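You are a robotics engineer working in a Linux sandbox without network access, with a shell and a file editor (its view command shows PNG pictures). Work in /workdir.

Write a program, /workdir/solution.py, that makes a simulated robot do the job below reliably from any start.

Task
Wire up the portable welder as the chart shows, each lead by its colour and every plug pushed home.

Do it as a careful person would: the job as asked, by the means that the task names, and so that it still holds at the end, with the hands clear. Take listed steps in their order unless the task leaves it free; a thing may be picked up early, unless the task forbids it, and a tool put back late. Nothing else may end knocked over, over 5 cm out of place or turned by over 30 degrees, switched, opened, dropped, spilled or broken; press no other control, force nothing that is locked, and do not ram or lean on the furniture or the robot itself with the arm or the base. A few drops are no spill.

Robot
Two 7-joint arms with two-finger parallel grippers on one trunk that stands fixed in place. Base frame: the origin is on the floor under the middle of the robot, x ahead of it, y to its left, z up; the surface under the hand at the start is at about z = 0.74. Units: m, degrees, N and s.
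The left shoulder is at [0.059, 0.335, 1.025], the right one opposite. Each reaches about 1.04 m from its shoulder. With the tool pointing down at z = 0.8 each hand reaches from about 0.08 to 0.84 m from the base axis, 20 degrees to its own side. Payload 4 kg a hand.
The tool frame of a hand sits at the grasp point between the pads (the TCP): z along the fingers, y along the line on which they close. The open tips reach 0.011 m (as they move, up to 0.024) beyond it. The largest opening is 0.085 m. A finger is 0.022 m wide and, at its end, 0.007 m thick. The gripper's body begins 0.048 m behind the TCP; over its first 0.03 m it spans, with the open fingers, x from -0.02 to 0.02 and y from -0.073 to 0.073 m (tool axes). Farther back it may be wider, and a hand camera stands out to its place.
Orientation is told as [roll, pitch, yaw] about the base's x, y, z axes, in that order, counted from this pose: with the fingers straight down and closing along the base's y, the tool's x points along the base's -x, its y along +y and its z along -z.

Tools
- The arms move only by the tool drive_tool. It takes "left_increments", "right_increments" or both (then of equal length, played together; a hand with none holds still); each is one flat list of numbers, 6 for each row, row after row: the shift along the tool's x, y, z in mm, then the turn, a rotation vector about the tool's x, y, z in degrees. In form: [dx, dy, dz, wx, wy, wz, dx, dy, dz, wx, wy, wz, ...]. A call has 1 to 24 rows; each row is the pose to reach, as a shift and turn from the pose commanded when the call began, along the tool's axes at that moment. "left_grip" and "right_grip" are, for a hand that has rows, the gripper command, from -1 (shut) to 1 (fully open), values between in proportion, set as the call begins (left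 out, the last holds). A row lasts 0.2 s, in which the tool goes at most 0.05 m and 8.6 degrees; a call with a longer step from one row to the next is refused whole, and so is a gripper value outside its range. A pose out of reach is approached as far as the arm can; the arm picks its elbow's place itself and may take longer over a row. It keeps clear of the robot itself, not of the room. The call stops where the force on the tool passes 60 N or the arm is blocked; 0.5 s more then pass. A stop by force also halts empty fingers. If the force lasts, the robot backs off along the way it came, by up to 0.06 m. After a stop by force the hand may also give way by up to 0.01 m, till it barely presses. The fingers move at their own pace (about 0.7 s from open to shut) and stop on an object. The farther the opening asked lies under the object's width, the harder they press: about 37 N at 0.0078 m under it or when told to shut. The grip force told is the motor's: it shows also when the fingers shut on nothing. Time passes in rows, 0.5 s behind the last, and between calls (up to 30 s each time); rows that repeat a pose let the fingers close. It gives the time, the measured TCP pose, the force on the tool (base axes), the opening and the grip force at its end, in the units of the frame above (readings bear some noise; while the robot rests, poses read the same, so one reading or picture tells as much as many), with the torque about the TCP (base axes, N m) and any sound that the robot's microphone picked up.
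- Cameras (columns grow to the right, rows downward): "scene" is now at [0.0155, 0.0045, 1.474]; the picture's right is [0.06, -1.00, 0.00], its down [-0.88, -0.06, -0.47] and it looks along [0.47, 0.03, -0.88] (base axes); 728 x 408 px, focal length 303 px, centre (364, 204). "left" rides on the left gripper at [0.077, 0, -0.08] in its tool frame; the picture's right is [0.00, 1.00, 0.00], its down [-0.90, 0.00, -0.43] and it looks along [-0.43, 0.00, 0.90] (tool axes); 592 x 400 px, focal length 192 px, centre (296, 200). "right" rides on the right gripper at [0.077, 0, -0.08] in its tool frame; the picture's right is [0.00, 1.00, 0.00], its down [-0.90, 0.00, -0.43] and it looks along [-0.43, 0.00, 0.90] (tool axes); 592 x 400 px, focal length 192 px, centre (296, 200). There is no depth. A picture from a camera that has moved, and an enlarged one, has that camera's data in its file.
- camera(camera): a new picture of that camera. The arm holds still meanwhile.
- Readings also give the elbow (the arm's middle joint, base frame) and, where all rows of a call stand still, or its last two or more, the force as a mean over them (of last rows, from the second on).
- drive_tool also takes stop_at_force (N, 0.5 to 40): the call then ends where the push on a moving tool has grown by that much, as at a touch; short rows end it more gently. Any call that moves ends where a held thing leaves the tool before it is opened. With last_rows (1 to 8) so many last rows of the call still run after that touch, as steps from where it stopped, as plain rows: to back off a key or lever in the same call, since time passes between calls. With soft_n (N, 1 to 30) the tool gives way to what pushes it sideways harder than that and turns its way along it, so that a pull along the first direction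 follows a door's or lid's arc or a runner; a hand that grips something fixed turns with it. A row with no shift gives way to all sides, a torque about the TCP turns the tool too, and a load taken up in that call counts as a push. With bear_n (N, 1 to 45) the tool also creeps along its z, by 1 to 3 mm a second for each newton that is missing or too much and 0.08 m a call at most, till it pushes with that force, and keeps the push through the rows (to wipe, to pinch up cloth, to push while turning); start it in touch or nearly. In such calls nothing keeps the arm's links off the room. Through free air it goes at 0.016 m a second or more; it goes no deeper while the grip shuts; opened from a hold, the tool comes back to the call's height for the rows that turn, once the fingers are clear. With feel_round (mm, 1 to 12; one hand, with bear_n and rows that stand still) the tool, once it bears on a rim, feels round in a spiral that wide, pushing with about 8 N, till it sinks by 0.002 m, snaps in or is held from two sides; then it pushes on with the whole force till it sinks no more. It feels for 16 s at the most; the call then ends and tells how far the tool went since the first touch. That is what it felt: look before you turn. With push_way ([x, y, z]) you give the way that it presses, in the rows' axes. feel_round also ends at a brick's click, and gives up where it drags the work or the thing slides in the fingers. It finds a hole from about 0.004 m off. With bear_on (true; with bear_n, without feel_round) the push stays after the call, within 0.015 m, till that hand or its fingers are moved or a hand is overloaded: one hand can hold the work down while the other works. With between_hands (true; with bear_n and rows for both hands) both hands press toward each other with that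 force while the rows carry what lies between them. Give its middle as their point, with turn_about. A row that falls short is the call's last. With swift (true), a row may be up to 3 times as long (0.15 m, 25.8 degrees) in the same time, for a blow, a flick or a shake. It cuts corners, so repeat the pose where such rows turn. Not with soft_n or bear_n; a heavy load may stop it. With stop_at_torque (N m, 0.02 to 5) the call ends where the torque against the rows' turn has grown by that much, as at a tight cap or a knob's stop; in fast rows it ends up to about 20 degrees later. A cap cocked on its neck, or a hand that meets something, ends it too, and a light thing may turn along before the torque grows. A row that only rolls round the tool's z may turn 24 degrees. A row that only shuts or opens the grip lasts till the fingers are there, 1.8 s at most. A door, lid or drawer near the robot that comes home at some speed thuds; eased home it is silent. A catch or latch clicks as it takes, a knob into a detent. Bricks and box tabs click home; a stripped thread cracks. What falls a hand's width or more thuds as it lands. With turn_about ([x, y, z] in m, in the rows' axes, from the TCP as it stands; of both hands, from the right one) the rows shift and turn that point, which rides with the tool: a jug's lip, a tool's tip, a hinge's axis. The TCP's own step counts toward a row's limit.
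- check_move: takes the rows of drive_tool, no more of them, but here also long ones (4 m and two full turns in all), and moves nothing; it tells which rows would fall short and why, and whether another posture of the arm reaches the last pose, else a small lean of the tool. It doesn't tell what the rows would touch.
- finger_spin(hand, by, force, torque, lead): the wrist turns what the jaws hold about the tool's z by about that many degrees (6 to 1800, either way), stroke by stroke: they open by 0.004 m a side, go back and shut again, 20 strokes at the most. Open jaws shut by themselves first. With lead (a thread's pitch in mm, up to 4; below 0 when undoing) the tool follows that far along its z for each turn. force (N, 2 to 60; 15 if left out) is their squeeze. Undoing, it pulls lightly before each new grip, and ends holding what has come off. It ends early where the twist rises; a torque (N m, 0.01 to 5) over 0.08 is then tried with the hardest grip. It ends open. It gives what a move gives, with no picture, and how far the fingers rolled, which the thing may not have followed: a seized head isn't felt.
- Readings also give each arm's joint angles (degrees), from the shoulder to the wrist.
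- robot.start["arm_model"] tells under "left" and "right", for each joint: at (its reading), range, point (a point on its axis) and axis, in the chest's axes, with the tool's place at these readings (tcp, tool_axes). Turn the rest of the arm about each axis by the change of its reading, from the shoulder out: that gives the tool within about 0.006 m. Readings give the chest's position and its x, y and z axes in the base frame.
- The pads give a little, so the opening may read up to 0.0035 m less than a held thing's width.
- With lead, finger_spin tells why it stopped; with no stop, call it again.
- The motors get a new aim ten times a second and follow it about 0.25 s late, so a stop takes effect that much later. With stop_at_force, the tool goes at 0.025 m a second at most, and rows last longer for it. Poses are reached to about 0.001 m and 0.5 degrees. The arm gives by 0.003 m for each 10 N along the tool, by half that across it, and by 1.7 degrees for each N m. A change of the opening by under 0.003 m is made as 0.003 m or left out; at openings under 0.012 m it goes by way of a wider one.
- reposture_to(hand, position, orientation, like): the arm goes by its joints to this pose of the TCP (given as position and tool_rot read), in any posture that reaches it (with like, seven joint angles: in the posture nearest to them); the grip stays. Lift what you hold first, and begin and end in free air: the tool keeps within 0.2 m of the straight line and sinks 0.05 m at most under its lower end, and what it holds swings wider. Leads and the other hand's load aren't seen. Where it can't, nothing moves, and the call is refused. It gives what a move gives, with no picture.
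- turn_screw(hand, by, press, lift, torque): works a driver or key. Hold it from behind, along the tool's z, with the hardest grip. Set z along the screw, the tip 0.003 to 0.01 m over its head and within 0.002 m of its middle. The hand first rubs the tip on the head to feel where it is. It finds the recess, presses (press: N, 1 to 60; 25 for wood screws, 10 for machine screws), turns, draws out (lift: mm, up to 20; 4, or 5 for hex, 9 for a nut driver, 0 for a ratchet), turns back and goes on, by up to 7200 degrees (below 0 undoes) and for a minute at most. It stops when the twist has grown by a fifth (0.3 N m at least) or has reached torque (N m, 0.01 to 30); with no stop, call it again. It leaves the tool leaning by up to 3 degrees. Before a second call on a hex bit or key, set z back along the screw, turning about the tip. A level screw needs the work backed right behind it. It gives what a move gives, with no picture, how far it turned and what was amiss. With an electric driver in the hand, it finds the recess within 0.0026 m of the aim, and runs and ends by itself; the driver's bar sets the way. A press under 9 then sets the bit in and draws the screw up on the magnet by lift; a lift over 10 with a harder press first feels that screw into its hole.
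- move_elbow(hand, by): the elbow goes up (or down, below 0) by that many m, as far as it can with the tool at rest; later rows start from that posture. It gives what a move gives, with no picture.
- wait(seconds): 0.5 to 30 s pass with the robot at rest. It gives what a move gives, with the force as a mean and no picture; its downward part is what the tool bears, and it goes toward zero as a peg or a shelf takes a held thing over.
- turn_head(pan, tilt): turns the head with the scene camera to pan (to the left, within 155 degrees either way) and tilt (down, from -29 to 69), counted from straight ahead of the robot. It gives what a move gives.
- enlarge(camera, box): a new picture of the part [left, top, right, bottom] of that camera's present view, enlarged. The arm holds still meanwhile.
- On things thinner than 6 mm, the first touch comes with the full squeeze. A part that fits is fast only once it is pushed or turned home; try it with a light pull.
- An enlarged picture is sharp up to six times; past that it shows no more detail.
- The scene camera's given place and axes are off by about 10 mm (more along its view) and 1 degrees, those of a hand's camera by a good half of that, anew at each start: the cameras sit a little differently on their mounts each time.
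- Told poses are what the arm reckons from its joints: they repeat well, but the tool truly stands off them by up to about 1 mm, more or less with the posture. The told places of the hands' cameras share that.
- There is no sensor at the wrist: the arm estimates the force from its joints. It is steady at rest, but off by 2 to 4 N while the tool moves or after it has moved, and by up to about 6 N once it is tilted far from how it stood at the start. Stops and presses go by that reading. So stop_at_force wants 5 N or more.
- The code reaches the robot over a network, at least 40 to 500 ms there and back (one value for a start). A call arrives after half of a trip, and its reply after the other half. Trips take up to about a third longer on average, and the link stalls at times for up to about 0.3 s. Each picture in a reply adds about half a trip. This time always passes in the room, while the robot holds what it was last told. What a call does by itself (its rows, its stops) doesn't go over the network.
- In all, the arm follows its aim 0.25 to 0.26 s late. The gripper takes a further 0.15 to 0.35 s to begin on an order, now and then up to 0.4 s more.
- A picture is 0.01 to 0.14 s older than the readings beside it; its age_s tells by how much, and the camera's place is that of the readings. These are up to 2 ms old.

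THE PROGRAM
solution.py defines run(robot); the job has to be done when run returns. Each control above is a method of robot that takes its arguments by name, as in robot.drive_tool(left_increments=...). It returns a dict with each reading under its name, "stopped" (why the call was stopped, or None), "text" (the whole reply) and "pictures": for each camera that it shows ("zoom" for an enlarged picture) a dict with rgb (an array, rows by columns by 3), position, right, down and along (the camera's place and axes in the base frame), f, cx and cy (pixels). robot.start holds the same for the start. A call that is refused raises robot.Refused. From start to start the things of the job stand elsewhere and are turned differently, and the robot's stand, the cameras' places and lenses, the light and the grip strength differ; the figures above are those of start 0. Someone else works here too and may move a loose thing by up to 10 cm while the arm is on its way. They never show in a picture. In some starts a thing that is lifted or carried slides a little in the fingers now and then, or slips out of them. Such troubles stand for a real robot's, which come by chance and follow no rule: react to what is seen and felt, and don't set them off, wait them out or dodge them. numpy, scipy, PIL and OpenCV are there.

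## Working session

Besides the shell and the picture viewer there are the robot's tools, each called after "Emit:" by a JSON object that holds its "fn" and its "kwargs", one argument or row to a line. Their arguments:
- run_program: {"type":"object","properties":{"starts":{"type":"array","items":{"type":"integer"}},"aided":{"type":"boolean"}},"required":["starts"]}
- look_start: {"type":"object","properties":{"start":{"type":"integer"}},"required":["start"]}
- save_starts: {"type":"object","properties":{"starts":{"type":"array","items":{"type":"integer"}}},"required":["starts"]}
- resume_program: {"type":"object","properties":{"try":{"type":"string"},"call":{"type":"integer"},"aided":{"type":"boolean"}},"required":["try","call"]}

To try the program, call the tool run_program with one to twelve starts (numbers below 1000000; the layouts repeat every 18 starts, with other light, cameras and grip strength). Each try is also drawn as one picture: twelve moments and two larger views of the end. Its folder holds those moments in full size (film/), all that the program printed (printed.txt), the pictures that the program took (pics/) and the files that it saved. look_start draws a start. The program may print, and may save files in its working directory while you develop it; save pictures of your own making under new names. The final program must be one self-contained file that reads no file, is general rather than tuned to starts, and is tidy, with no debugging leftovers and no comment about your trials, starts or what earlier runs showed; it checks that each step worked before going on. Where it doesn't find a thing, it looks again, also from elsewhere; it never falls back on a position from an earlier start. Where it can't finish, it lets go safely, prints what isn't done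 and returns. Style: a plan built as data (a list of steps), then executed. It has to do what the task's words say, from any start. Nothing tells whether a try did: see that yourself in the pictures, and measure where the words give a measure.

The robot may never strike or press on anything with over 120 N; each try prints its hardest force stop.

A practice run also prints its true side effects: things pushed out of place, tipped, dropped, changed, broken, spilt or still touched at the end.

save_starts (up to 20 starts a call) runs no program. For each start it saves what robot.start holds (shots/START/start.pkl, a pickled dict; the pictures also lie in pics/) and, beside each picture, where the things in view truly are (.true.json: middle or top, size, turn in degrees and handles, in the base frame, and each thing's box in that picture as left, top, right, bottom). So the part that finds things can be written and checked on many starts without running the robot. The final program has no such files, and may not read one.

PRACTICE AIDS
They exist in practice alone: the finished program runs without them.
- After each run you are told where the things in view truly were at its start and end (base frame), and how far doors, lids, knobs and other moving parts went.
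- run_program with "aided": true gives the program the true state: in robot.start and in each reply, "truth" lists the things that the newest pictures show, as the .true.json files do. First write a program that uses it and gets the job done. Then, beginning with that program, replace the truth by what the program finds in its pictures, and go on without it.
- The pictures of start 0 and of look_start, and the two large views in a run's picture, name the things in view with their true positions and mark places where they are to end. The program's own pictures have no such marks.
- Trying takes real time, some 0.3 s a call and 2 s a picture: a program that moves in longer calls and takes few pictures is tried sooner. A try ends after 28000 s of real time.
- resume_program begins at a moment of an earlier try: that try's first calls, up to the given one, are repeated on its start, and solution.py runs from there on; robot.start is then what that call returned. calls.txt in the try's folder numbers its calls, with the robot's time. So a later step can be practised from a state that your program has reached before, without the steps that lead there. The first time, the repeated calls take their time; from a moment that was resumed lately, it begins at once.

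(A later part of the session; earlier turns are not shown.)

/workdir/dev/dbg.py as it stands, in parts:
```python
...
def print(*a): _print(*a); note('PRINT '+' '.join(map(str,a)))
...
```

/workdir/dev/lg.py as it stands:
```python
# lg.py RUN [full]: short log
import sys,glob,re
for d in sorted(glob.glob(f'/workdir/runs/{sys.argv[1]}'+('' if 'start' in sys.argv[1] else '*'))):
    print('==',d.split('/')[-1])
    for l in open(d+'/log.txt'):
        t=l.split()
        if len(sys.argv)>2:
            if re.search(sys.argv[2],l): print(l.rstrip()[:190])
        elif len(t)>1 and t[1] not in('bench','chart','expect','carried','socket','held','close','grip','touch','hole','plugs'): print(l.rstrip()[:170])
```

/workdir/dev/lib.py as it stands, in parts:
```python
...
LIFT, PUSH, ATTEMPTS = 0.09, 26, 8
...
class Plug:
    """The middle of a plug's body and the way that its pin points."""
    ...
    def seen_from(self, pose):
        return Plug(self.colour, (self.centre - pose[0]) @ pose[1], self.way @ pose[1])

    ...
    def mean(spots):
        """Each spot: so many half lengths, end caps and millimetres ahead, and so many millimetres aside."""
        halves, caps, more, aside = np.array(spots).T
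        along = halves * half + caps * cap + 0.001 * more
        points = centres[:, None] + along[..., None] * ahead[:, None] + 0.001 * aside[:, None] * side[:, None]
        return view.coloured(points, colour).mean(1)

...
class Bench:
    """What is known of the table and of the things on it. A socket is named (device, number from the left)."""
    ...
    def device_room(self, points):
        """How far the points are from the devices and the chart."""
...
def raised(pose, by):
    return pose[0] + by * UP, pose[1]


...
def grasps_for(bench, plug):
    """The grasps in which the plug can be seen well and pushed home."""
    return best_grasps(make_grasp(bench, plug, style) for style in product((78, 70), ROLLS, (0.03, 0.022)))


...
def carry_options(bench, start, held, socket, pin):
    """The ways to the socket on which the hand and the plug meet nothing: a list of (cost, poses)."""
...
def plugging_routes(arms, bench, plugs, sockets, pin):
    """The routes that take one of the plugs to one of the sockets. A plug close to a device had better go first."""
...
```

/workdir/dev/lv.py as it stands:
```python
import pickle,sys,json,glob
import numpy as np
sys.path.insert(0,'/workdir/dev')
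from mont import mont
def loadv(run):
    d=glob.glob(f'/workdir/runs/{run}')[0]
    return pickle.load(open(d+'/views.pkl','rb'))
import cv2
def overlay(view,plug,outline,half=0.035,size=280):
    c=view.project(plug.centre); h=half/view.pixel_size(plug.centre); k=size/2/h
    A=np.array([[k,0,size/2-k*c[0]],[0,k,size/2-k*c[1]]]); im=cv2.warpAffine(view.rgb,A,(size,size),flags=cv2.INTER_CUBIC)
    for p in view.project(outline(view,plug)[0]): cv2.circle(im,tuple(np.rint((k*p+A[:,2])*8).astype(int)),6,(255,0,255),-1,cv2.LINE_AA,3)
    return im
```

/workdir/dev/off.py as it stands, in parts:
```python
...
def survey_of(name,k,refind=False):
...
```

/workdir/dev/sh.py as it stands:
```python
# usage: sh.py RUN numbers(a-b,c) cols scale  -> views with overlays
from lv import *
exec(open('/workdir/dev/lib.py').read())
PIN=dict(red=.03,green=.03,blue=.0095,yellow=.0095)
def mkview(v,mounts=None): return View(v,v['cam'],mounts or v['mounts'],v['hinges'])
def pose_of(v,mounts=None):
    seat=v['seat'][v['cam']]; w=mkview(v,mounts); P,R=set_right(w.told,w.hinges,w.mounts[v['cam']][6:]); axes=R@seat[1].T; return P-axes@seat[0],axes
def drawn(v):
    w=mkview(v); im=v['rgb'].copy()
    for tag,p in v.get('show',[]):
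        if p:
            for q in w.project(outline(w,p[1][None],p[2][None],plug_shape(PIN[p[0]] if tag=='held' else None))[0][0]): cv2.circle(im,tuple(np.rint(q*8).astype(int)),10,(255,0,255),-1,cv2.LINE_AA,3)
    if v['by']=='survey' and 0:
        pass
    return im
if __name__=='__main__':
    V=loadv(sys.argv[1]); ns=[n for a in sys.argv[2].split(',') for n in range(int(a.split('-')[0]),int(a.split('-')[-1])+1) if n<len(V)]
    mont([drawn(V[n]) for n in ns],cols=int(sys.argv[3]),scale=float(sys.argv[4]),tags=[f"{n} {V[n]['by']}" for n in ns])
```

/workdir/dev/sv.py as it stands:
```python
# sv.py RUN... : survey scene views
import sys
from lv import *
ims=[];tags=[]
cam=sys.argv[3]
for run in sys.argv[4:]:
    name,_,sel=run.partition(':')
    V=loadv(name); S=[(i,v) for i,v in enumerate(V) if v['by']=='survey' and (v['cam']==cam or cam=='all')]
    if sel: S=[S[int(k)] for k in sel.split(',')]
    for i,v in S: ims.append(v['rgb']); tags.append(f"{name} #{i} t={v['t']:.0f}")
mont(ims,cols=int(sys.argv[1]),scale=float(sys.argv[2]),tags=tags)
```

```bash
cd /workdir/dev; awk '$1>229 && $1<260' ../runs/023_start9/calls.log | cut -c1-150; python3 lg.py 023_start12 'route|PRINT|moved [a-z]|fetched|nohole|out |press|plugs [a-z]* p' | cut -c1-170 | head -50; python3 sv.py 3 0.72 scene 023_start12:0,1,2,3,4,5,6,7,8,9,10,11
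```

```text
230.4 find_socket drive r n11 cmd=[33 -83 -8.0] got=[33 -84 -8.2] F=[-1.1, 0.0, -3.0] T=[-0.05, -0.1, -0.19] w=13.6 p=[0.458 0.014 0.880] q=[84 62 12.
232.7 line_up drive r n5 cmd=[0.5 -0.3 -14.3] got=[0.4 0.1 -14.3] F=[0.7, -0.5, -2.9] T=[-0.09, 0.04, -0.19] w=13.6 p=[0.459 0.014 0.866] q=[84 64 12.
237.1 press drive r n2 cmd=[0.0 0.0 0.0] got=[-1.4 -0.3 -29.6] F=[-0.9, -2.1, 0.5] T=[-0.15, -0.22, -0.07] w=13.6 p=[0.457 0.014 0.836] q=[85 69 13.1 
239.8 press drive r n10 cmd=[0.0 0.0 0.0] got=[0.6 0.1 -5.7] F=[-2.3, -4.3, 22.9] T=[-0.47, -0.65, 0.02] w=14.0 p=[0.458 0.014 0.830] q=[85 71 13.6 96
242.5 push_in drive r n2 cmd=[0.0 0.0 0.0] got=[-0.0 -0.0 0.4] F=[-0.2, -0.9, -3.4] T=[0.0, -0.13, -0.14] w=23.9 p=[0.458 0.014 0.831] q=[85 71 13.7 9
244.1 press_shoulder drive r n5 cmd=[0.0 -0.0 26.2] got=[-1.3 -0.8 11.2] F=[0.8, -0.2, -3.3] T=[-0.11, -0.1, -0.31] w=23.9 p=[0.457 0.013 0.842] q=[85
245.5 press_shoulder drive r n2 cmd=[0.0 0.0 0.0] got=[-0.0 0.5 -0.3] F=[1.2, 1.4, -3.6] T=[-0.09, -0.22, -0.17] w=13.6 p=[0.457 0.013 0.842] q=[85 68
248.6 press drive r n12 cmd=[0.0 0.0 0.0] got=[2.4 -0.5 -12.7] F=[1.3, -1.5, 28.0] T=[-0.34, -0.58, -0.1] w=13.6 p=[0.459 0.013 0.829] q=[85 70 13.4 9
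251.6 press drive r n12 cmd=[0.0 0.0 0.0] got=[-0.1 0.3 -0.7] F=[0.5, -1.0, 39.6] T=[-0.57, -0.71, -0.12] w=13.6 p=[0.459 0.013 0.828] q=[85 71 13.5 9
253.1 press_shoulder drive r n2 cmd=[0.0 0.0 0.0] got=[1.7 0.9 -1.1] F=[2.1, 0.8, 40.4] T=[-0.75, -0.68, -0.04] w=23.9 p=[0.461 0.014 0.827] q=[85 72 
254.7 push_in drive r n5 cmd=[-37 15.5 4.0] got=[-32 7.2 -0.0] F=[9.1, -10.1, 28.9] T=[-0.28, -0.98, -0.04] w=23.2 p=[0.429 0.021 0.827] q=[87 72 12.2
257.9 withdraw drive r n12 cmd=[-18.2 7.9 212] got=[-15.8 13.6 194] F=[-1.0, 0.9, 0.7] T=[-0.1, 0.06, -0.22] w=23.9 p=[0.413 0.035 1.0] q=[65 27.4 -4.
== 023_start12
72 plugs red p0=[0.386 0.079 0.748 -0.345 -0.939 0.002] p1=[0.424 0.072 0.748 -0.173 -0.985 -0.011]
93 route arm=right socket=('welder', 3) style=(78, 0, 0.022) s=0.000 at=[0.386 0.079 0.748] gcost=0.869 cost=5.9 tried=1
122 press heard=snap went=[0.206 0.296 -34] F=[-5.2 -1.6 -2.3] how=[26, 4] st=): it sank and bears again, or is held fro
140 plugs red p0=[0.431 0.048 0.749 -0.450 -0.892 -0.040]
149 route arm=left socket=None style=(50, 30, 0.03) s=0.186 at=[0.557 0.122 0.823] gcost=5.5 cost=8.4 tried=1
166 fetched stopped=None width=2.3 F=[-1.2 1.3 0.900]
178 moved welder by=[-27.9 7.3 0.000] yaw=-22.8
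178 plugs red p0=[0.357 0.039 0.748 -0.611 -0.792 -0.002]
188 route arm=left socket=('stylus', 0) style=(78, 0, 0.03) s=0.000 at=[0.357 0.039 0.748] gcost=0.589 cost=3.6 tried=1
212 press heard=snap went=[0.302 2.0 -36] F=[-1.2 0.800 3.4] how=[26, 4] st=: it sank and bears again, or is held from
225 plugs yellow p0=[0.365 0.199 0.748 -0.594 -0.805 -0.007] p1=[0.333 0.200 0.748 -0.511 -0.859 -0.016]
236 route arm=right socket=('battery', 0) style=(78, 8, 0.022) s=0.000 at=[0.365 0.199 0.748] gcost=2.4 cost=4.6 tried=1
264 PRINT yellow lead: the right hand did not get where it was sent: it fell short
270 plugs yellow p0=[0.332 0.205 0.748 -0.599 -0.800 -0.025] p1=[0.362 0.196 0.748 -0.655 -0.755 -0.010]
280 route arm=right socket=('battery', 0) style=(78, -8, 0.022) s=0.000 at=[0.332 0.205 0.748] gcost=2.0 cost=4.5 tried=1
306 press heard=snap went=[-0.697 0.001 -13.7] F=[-5.4 0.500 -3.2] how=[26, 4] st=): it sank and bears again, or is held fro
320 plugs yellow p0=[0.375 0.182 0.748 -0.691 -0.722 -0.019]
329 route arm=right socket=('welder', 1) style=(78, 0, 0.03) s=0.000 at=[0.375 0.182 0.748] gcost=0.000 cost=2.6 tried=1
358 press heard=snap went=[-0.197 -0.299 -15.0] F=[-5.2 -2.8 -1.1] how=[26, 4] st=): it sank and bears again, or is held fro
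372 plugs blue p0=[0.394 -0.088 0.748 0.351 0.936 0.003] p1=[0.431 -0.102 0.748 0.347 0.938 -0.003]
382 route arm=right socket=('welder', 0) style=(78, 0, 0.022) s=0.000 at=[0.394 -0.088 0.748] gcost=0.480 cost=5.8 tried=1
411 press heard=snap went=[0.402 -0.300 -13.9] F=[-4.1 -1.6 -1.1] how=[26, 4] st=): it sank and bears again, or is held fro
424 plugs blue p0=[0.454 -0.108 0.748 0.643 -0.766 0.005]
432 route arm=right socket=None style=(70, 0, 0.03) s=0.162 at=[0.386 0.035 0.747] gcost=3.0 cost=5.0 tried=1
450 fetched stopped=None width=2.9 F=[-3.2 -1.5 -1.0]
462 plugs blue p0=[0.346 -0.084 0.748 -0.510 -0.860 0.008]
470 route arm=right socket=('lens', 0) style=(70, 0, 0.03) s=0.000 at=[0.346 -0.084 0.748] gcost=0.320 cost=3.6 tried=1
510 press heard= went=[3.5 -6.1 -12.6] F=[-7.0 1.8 3.7] how=[26, 4] st=
513 press heard= went=[0.807 0.199 -2.1] F=[-7.2 0.300 25.7] how=[26, 3, 10] st=
521 press heard= went=[4.8 2.8 -11.1] F=[-7.0 0.100 29.3] how=[31, 3, 12] st=
524 press heard= went=[0.504 0.099 -6.0] F=[-5.9 -0.600 40] how=[40, 3, 12] st=
542 moved lens by=[-1.1 -8.5 0.000] yaw=5.0
542 plugs green p0=[0.277 0.021 0.748 -0.207 0.978 0.024] p1=[0.293 0.015 0.748 -0.286 0.958 0.021]
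550 route arm=right socket=None style=(70, 0, 0.03) s=-0.042 at=[0.305 -0.025 0.746] gcost=0.990 cost=1.3 tried=1
565 fetched stopped=None width=2.9 F=[-2.7 -0.800 2.4]
577 plugs green p0=[0.293 -0.001 0.748 0.060 0.998 0.026] p1=[0.267 -0.015 0.748 -0.324 0.946 0.024]
587 route arm=right socket=None style=(70, 0, 0.03) s=-0.054 at=[0.286 -0.066 0.745] gcost=1.2 cost=1.5 tried=1
601 fetched stopped=None width=3.2 F=[-1.8 -1.1 1.8]
614 PRINT green lead: no loose plug is to be seen
629 moved lens by=[3.3 1.1 0.000] yaw=-1.000
629 PRINT green lead: no loose plug is to be seen
646 moved lens by=[-2.7 -0.532 0.000] yaw=1.000
646 PRINT green lead: no loose plug is to be seen
660 moved battery by=[-1.8 1.2 0.000] yaw=-1.000
660 PRINT green lead: no loose plug is to be seen
677 PRINT green lead: no loose plug is to be seen
692 moved battery by=[1.1 -1.7 0.000] yaw=3.0
692 PRINT green lead: no loose plug is to be seen
709 PRINT the green lead is not connected after 8 attempts
```

View /workdir/v/a.png

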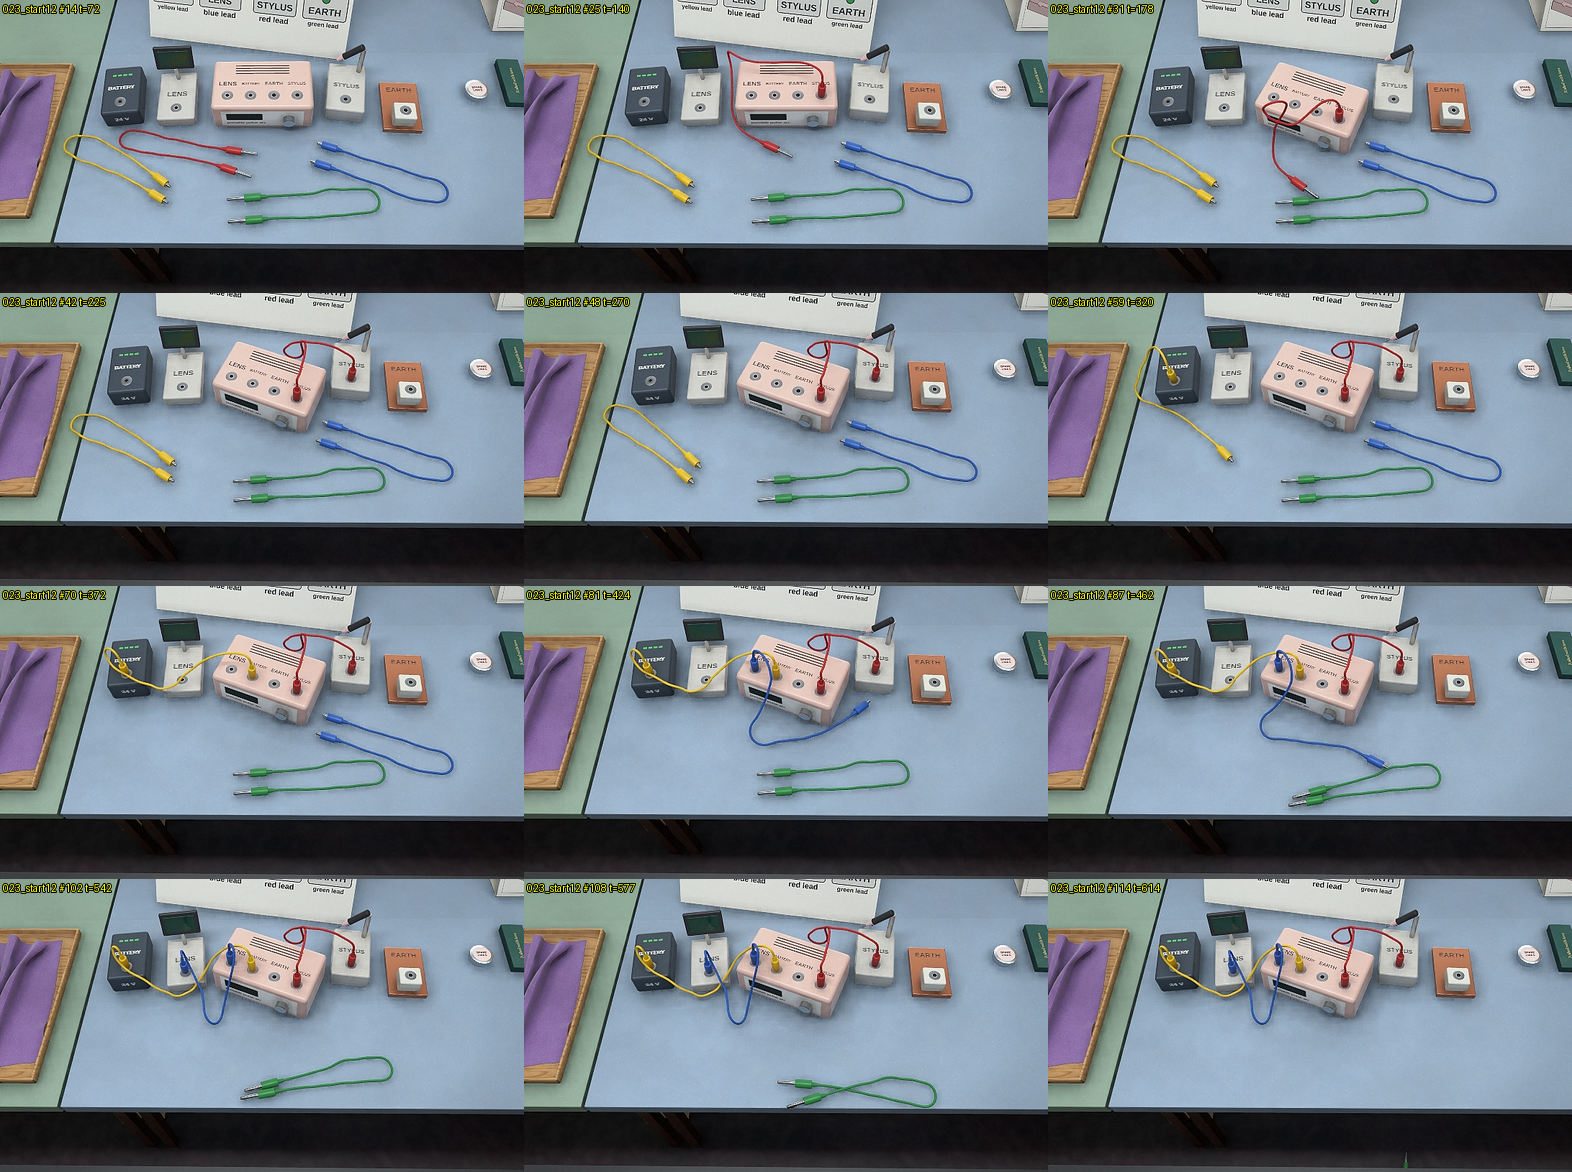

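```bash
cd /workdir/dev; python3 lg.py 023_start15 'route|PRINT|moved [a-z]|fetched|nohole|out |plugs red p' | cut -c1-150 | head -44; python3 sv.py 3 0.72 scene 023_start15:0,1,2,3,4,5,6,8,14,15,16,17
```

```text
== 023_start15
82 plugs red p0=[0.343 0.019 0.750 -0.204 -0.925 -0.322] p1=[0.381 0.005 0.747 -0.341 -0.939 -0.043]
104 route arm=left socket=('welder', 3) style=(78, 0, 0.03) s=0.000 at=[0.343 0.019 0.750] gcost=0.200 cost=6.1 tried=1
150 plugs red p0=[0.391 -0.007 0.749 -0.519 -0.838 -0.167]
160 route arm=right socket=None style=(70, 0, 0.03) s=0.150 at=[0.427 0.055 0.856] gcost=2.6 cost=3.9 tried=1
179 fetched stopped=None width=2.8 F=[-0.100 -0.300 1.9]
192 plugs red p0=[0.419 -0.072 0.747 -0.255 -0.967 0.000]
207 route arm=left socket=None style=(70, 0, 0.03) s=0.186 at=[0.372 0.017 0.867] gcost=3.1 cost=5.3 tried=1
228 fetched stopped=None width=2.8 F=[1.7 0.700 0.000]
242 plugs red p0=[0.411 -0.062 0.747 -0.384 -0.923 -0.016]
257 route arm=left socket=None style=(70, 0, 0.03) s=0.186 at=[0.382 0.020 0.856] gcost=3.1 cost=5.8 tried=1
278 fetched stopped=None width=3.1 F=[1.2 -0.300 0.800]
294 plugs red p0=[0.393 -0.035 0.747 0.885 -0.466 0.005]
334 route arm=right socket=None style=(70, 0, 0.03) s=0.000 at=[0.393 -0.035 0.747] gcost=0.665 cost=2.6 tried=1
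354 fetched stopped=None width=14.0 F=[0.500 0.500 0.900]
368 plugs red p0=[0.489 -0.379 0.747 0.940 -0.338 0.052]
383 route arm=right socket=None style=(90, 0, 0.03) s=0.000 at=[0.489 -0.379 0.747] gcost=0.540 cost=3.5 tried=1
404 fetched stopped=None width=14.0 F=[1.1 0.300 0.500]
420 plugs red p0=[0.297 -0.143 0.749 0.640 -0.741 -0.204]
430 route arm=left socket=None style=(70, 0, 0.03) s=-0.042 at=[0.270 -0.112 0.758] gcost=1.4 cost=3.2 tried=1
449 fetched stopped=None width=3.1 F=[2.2 0.700 1.3]
467 plugs red p0=[0.331 -0.102 0.748 0.728 0.685 -0.031]
478 route arm=left socket=None style=(70, 0, 0.03) s=0.042 at=[0.302 -0.131 0.751] gcost=1.3 cost=2.7 tried=1
498 fetched stopped=None width=2.8 F=[0.200 0.600 2.0]
512 PRINT the red lead is not connected after 8 attempts
523 route arm=left socket=('welder', 0) style=(78, 0, 0.03) s=0.000 at=[0.343 -0.132 0.747] gcost=0.000 cost=6.3 tried=1
588 route arm=right socket=('lens', 0) style=(78, 8, 0.03) s=0.000 at=[0.400 -0.126 0.753] gcost=0.978 cost=4.7 tried=1
648 route arm=right socket=('welder', 1) style=(78, 0, 0.03) s=0.000 at=[0.298 0.029 0.747] gcost=0.446 cost=2.9 tried=1
711 route arm=right socket=('battery', 0) style=(70, 0, 0.022) s=0.000 at=[0.256 0.023 0.747] gcost=0.800 cost=4.2 tried=1
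773 route arm=left socket=('welder', 2) style=(78, 0, 0.022) s=0.000 at=[0.280 -0.163 0.747] gcost=0.497 cost=2.9 tried=1
826 moved battery by=[-7.7 2.0 0.000] yaw=1.000
834 route arm=left socket=('earth', 0) style=(70, 0, 0.03) s=0.000 at=[0.242 -0.147 0.747] gcost=0.320 cost=2.7 tried=1
878 moved battery by=[6.3 -2.4 0.000] yaw=1.000
878 plugs red p0=[0.335 -0.045 0.748 0.817 -0.569 -0.096]
901 route arm=left socket=None style=(70, 0, 0.03) s=0.000 at=[0.335 -0.045 0.748] gcost=0.320 cost=1.9 tried=1
920 fetched stopped=None width=14.0 F=[-0.600 0.400 0.100]
942 moved battery by=[-3.2 3.8 0.000] yaw=1.000
942 plugs red p0=[0.324 -0.185 0.747 0.636 -0.772 -0.015]
966 route arm=left socket=None style=(70, 0, 0.03) s=0.000 at=[0.324 -0.185 0.747] gcost=0.320 cost=1.3 tried=1
983 fetched stopped=None width=14.0 F=[-0.600 0.800 1.0]
1005 moved battery by=[3.0 -4.0 0.000] yaw=-1.000
1005 plugs red p0=[0.302 -0.225 0.747 0.407 -0.913 -0.020]
1028 route arm=left socket=None style=(70, 0, 0.03) s=0.000 at=[0.302 -0.225 0.747] gcost=0.320 cost=1.1 tried=1
1045 fetched stopped=None width=14.0 F=[1.0 0.800 1.8]
```

View /workdir/v/a.png

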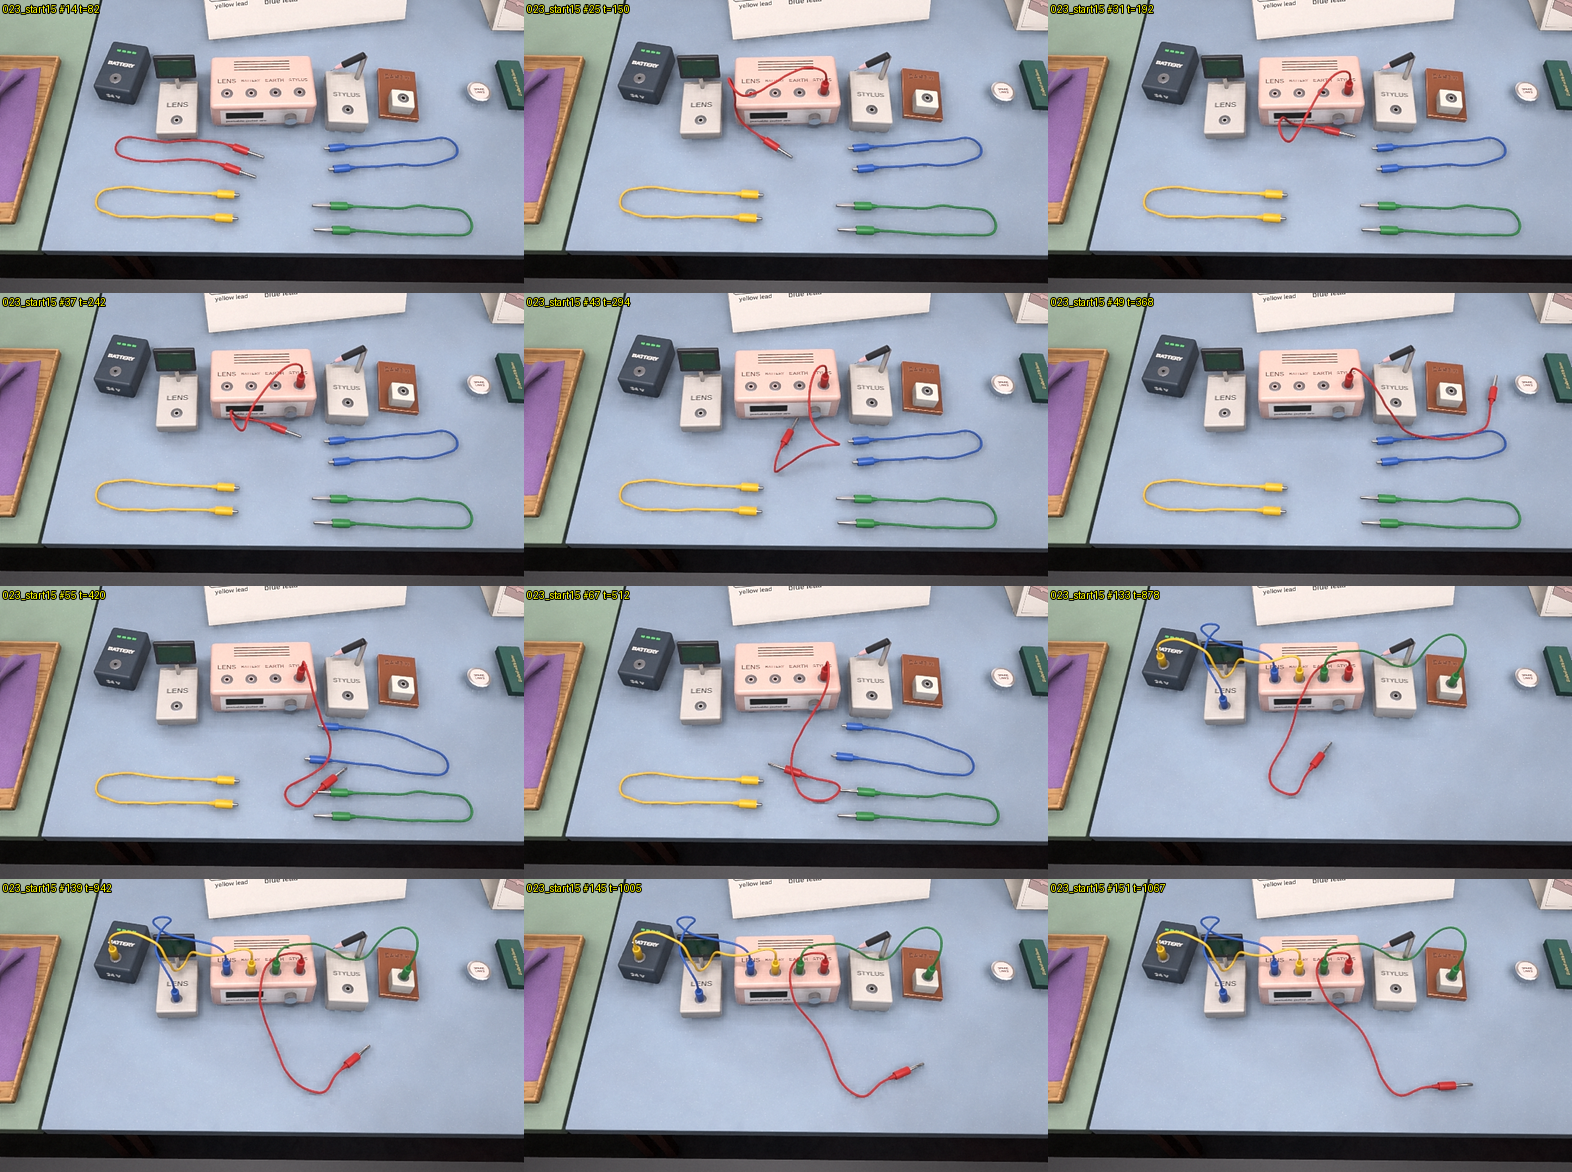

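```bash
cd /workdir/dev; cat > t28.py <<'E'
from off import *
np.set_printoptions(precision=3,suppress=True)
for name,k in (('023_start15',1),('023_start15',14),('023_start15',16),('023_start12',1)):
    views,b,arms,n=survey_of(name,k)
    plugs=[p for p in b.loose if p.colour=='red']; print(name,k,[(p.centre,p.way,b.device_room(p.centre)) for p in plugs],b.sockets['stylus',0],np.degrees(b.yaws['stylus']),b.sockets['welder',3])
    G=grasps_for(b,plugs[0]); print('  grasps',[(g.style,round(g.cost,1)) for g in G[:3]])
    for g in G[:2]:
        o=carry_options(b,raised(g.pose,LIFT),plugs[0].seen_from(g.pose),('stylus',0),.0297); print('  options',[round(c,1) for c,_ in o])
    R=sorted(plugging_routes(arms,b,plugs,[('stylus',0)],.0297),key=lambda r:r.cost); print('  routes',[(r.arm.name,round(r.cost,1)) for r in R[:5]],len(R))
E
python3 t28.py; awk '$1>878 && $1<905' ../runs/023_start15/calls.log | cut -c1-220
cat > t29.py <<'E'
from off import *
import glob,os
np.set_printoptions(precision=2,suppress=True)
for d in sorted(glob.glob('/workdir/runs/02[23]_start*')):
    name=os.path.basename(d); V=loadv(name); S=[i for i,v in enumerate(V) if v['by']=='survey' and v['cam']=='scene']
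    states=[]
    for i in S:
        j=next((j for j in range(i,len(V)) if V[j]['by']!='survey'),None)
        if j: states.append((V[i]['bench'],V[j]['bench']))
    for (a0,a),(b0,b) in zip(states,states[1:]):
        new=[(s,c) for s,c in b0['filled'].items() if s not in a0['filled']]
        if new and list(b0['filled'].values()).count(new[0][1])==1:
            s,c=new[0]; B=Bench(b['table'],b['sockets'],b['yaws']); after=[p for p in b['loose'] if p[0]==c]; bef=[p for p in a['loose'] if p[0]==c]
            if after and len(bef)==2:
                A=Plug(*after[0]); B.filled=b['filled']; B.loose=[A]; G=grasps_for(B,A); rooms=sorted(B.device_room(p[1]) for p in bef); m=np.mean([p[1] for p in bef],0)
                along=(B.sockets[s]-m)@bef[0][2]; ra=B.device_room(A.centre)
                if ra<0.085: print(name[2:],c,s,'rooms',np.array(rooms)*1000//1,'socket ahead %.2f'%along,'after %.0f'%(1000*ra),'moved',((A.centre-m)[:2]*1000).round(),'g',round(G[0].cost,1) if G else None)
E
python3 t29.py
```

```text
023_start15 1 [(array([ 0.391, -0.007,  0.749]), array([-0.519, -0.838, -0.167]), np.float64(0.026731611251576613))] [ 0.446 -0.184  0.781] -0.7938602070958831 [ 0.461 -0.096  0.813]
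  grasps []
  routes [] 0
023_start15 14 [(array([ 0.335, -0.045,  0.748]), array([ 0.817, -0.569, -0.096]), np.float64(0.08388586269201427))] [ 0.446 -0.184  0.781] -0.7938602070958831 [ 0.461 -0.096  0.813]
  grasps [((78, 0, 0.03), np.float64(0.0)), ((70, 0, 0.03), np.float64(0.3)), ((78, 8, 0.03), np.float64(0.4))]
  options [0.0, 1.5, 0.2, 1.7, 0.2, 1.7, 0.4, 1.9, 0.4, 1.9, 0.6, 2.1, 0.9, 2.4]
  options [0.0, 1.5, 0.2, 1.7, 0.2, 1.7, 0.4, 1.9, 0.4, 1.9, 0.6, 2.1, 0.9, 2.4]
  routes [('left', np.float64(4.4)), ('left', np.float64(4.5)), ('left', np.float64(4.8)), ('left', np.float64(5.2)), ('left', np.float64(5.7))] 5
023_start15 16 [(array([ 0.302, -0.225,  0.747]), array([ 0.407, -0.913, -0.02 ]), np.float64(0.1188563192758922))] [ 0.446 -0.184  0.781] -0.7938602070958831 [ 0.461 -0.096  0.813]
  grasps [((78, 0, 0.03), np.float64(0.0)), ((70, 0, 0.03), np.float64(0.3)), ((78, 0, 0.022), np.float64(0.5))]
  options [0.0, 1.5, 0.2, 1.7, 0.2, 1.7, 0.4, 1.9, 0.4, 1.9, 0.6, 2.1, 0.9, 2.4]
  options [0.0, 1.5, 0.2, 1.7, 0.2, 1.7, 0.4, 1.9, 0.4, 1.9, 0.6, 2.1, 0.9, 2.4]
  routes [('left', np.float64(3.5)), ('left', np.float64(3.6)), ('left', np.float64(3.7)), ('left', np.float64(4.6)), ('left', np.float64(5.6))] 5
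023_start12 1 [(array([0.431, 0.048, 0.749]), array([-0.45 , -0.892, -0.04 ]), np.float64(0.03017681018973004))] [ 0.514 -0.135  0.781] -6.937884412853181 [ 0.501 -0.043  0.812]
  grasps []
  routes [] 0
891.9 enter repos l n1 cmd=[0.0 0.0 0.0] got=[-46 -531 -19.8] F=[-1.1, 1.5, 0.6] T=[-0.3, -0.14, -0.07] w=85.1 p=[0.314 -0.031 1.1] q=[17.9 29.1 -60 80 24.9 85 138]  
894.2 enter repos l n1 cmd=[0.0 0.0 0.0] got=[0.2 -0.3 0.3] F=[-1.7, 0.9, 0.9] T=[-0.15, -0.26, -0.25] w=85.1 p=[0.315 -0.031 1.1] q=[12.8 38 -78 80 37 91 127]  
895.6 enter repos l n1 cmd=[0.0 0.0 0.0] got=[-0.0 0.0 0.1] F=[-1.8, 0.9, 0.7] T=[-0.16, -0.29, -0.28] w=85.1 p=[0.315 -0.031 1.1] q=[12.8 38 -78 80 37 91 127]  
897.7 enter repos l n1 cmd=[0.0 0.0 0.0] got=[-0.3 -0.1 -0.1] F=[-0.6, -0.5, 1.2] T=[0.03, 0.05, -0.21] w=85.1 p=[0.314 -0.031 1.1] q=[18.1 29.1 -60 80 24.9 85 138]  
901.1 enter repos l n1 cmd=[0.0 0.0 0.0] got=[0.0 0.1 -0.5] F=[-0.3, -0.5, 1.6] T=[0.01, -0.03, -0.15] w=85.1 p=[0.314 -0.031 1.1] q=[12.8 38 -78 80 37 91 127]  
903.9 follow drive l n8 cmd=[0.6 0.5 -236] got=[1.6 -0.0 -235] F=[-0.9, 0.5, 1.5] T=[-0.08, -0.1, -0.1] w=30.5 p=[0.316 -0.031 0.825] q=[20.1 45 -58 118 72 47 92]  
2_start0 blue ('welder', 0) rooms [37. 74.] socket ahead 0.17 after 27 moved [25. 44.] g 2.9
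2_start13 blue ('welder', 0) rooms [33. 72.] socket ahead 0.22 after 75 moved [-25.  18.] g 0.0
2_start2 blue ('welder', 0) rooms [24. 64.] socket ahead 0.12 after 11 moved [33. 10.] g None
2_start2 red ('welder', 3) rooms [ 27. 140.] socket ahead 0.08 after -5 moved [ 89. -74.] g None
2_start3 yellow ('battery', 0) rooms [ 99. 139.] socket ahead -0.10 after 76 moved [45. 62.] g 0.0
2_start7 red ('welder', 3) rooms [36. 75.] socket ahead 0.14 after 79 moved [-24. -25.] g 0.0
2_start7 yellow ('welder', 1) rooms [ 21. 117.] socket ahead 0.15 after 14 moved [ 58. -38.] g None
2_start7 blue ('welder', 0) rooms [30. 69.] socket ahead 0.11 after 14 moved [37. 20.] g None
3_start1 red ('welder', 3) rooms [42. 79.] socket ahead 0.23 after 68 moved [-45. -80.] g 0.0
3_start1 green ('welder', 2) rooms [47. 87.] socket ahead -0.02 after 74 moved [-9. 26.] g 0.3
3_start10 red ('welder', 3) rooms [34. 72.] socket ahead 0.20 after 76 moved [-21. -12.] g 0.0
3_start11 blue ('welder', 0) rooms [39. 75.] socket ahead 0.14 after 85 moved [-26. -52.] g 0.0
3_start11 red ('welder', 3) rooms [45. 86.] socket ahead 0.18 after 80 moved [-15.  -2.] g 0.0
3_start11 green ('welder', 2) rooms [45. 84.] socket ahead 0.04 after 70 moved [-7. 24.] g 0.0
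3_start12 red ('welder', 3) rooms [37. 75.] socket ahead 0.08 after 30 moved [ 26. -28.] g None
3_start12 blue ('welder', 0) rooms [43. 45.] socket ahead 0.20 after 37 moved [ 42. -13.] g None
3_start14 blue ('welder', 0) rooms [27. 67.] socket ahead 0.13 after 39 moved [9. 5.] g 0.2
3_start15 red ('welder', 3) rooms [35. 73.] socket ahead 0.06 after 27 moved [ 29. -19.] g None
3_start15 blue ('welder', 0) rooms [20. 80.] socket ahead 0.18 after 25 moved [28. 17.] g 0.9
3_start2 blue ('welder', 0) rooms [24. 64.] socket ahead 0.11 after 12 moved [33.  6.] g None
3_start2 red ('welder', 3) rooms [36. 76.] socket ahead 0.13 after 82 moved [-25. -27.] g 0.0
3_start6 blue ('welder', 0) rooms [36. 76.] socket ahead 0.10 after 83 moved [-25. -18.] g 0.0
3_start8 red ('welder', 3) rooms [32. 68.] socket ahead 0.17 after 81 moved [-33. -52.] g 0.0
3_start9 green ('welder', 2) rooms [27. 66.] socket ahead -0.01 after 80 moved [-33.  23.] g 0.0
```

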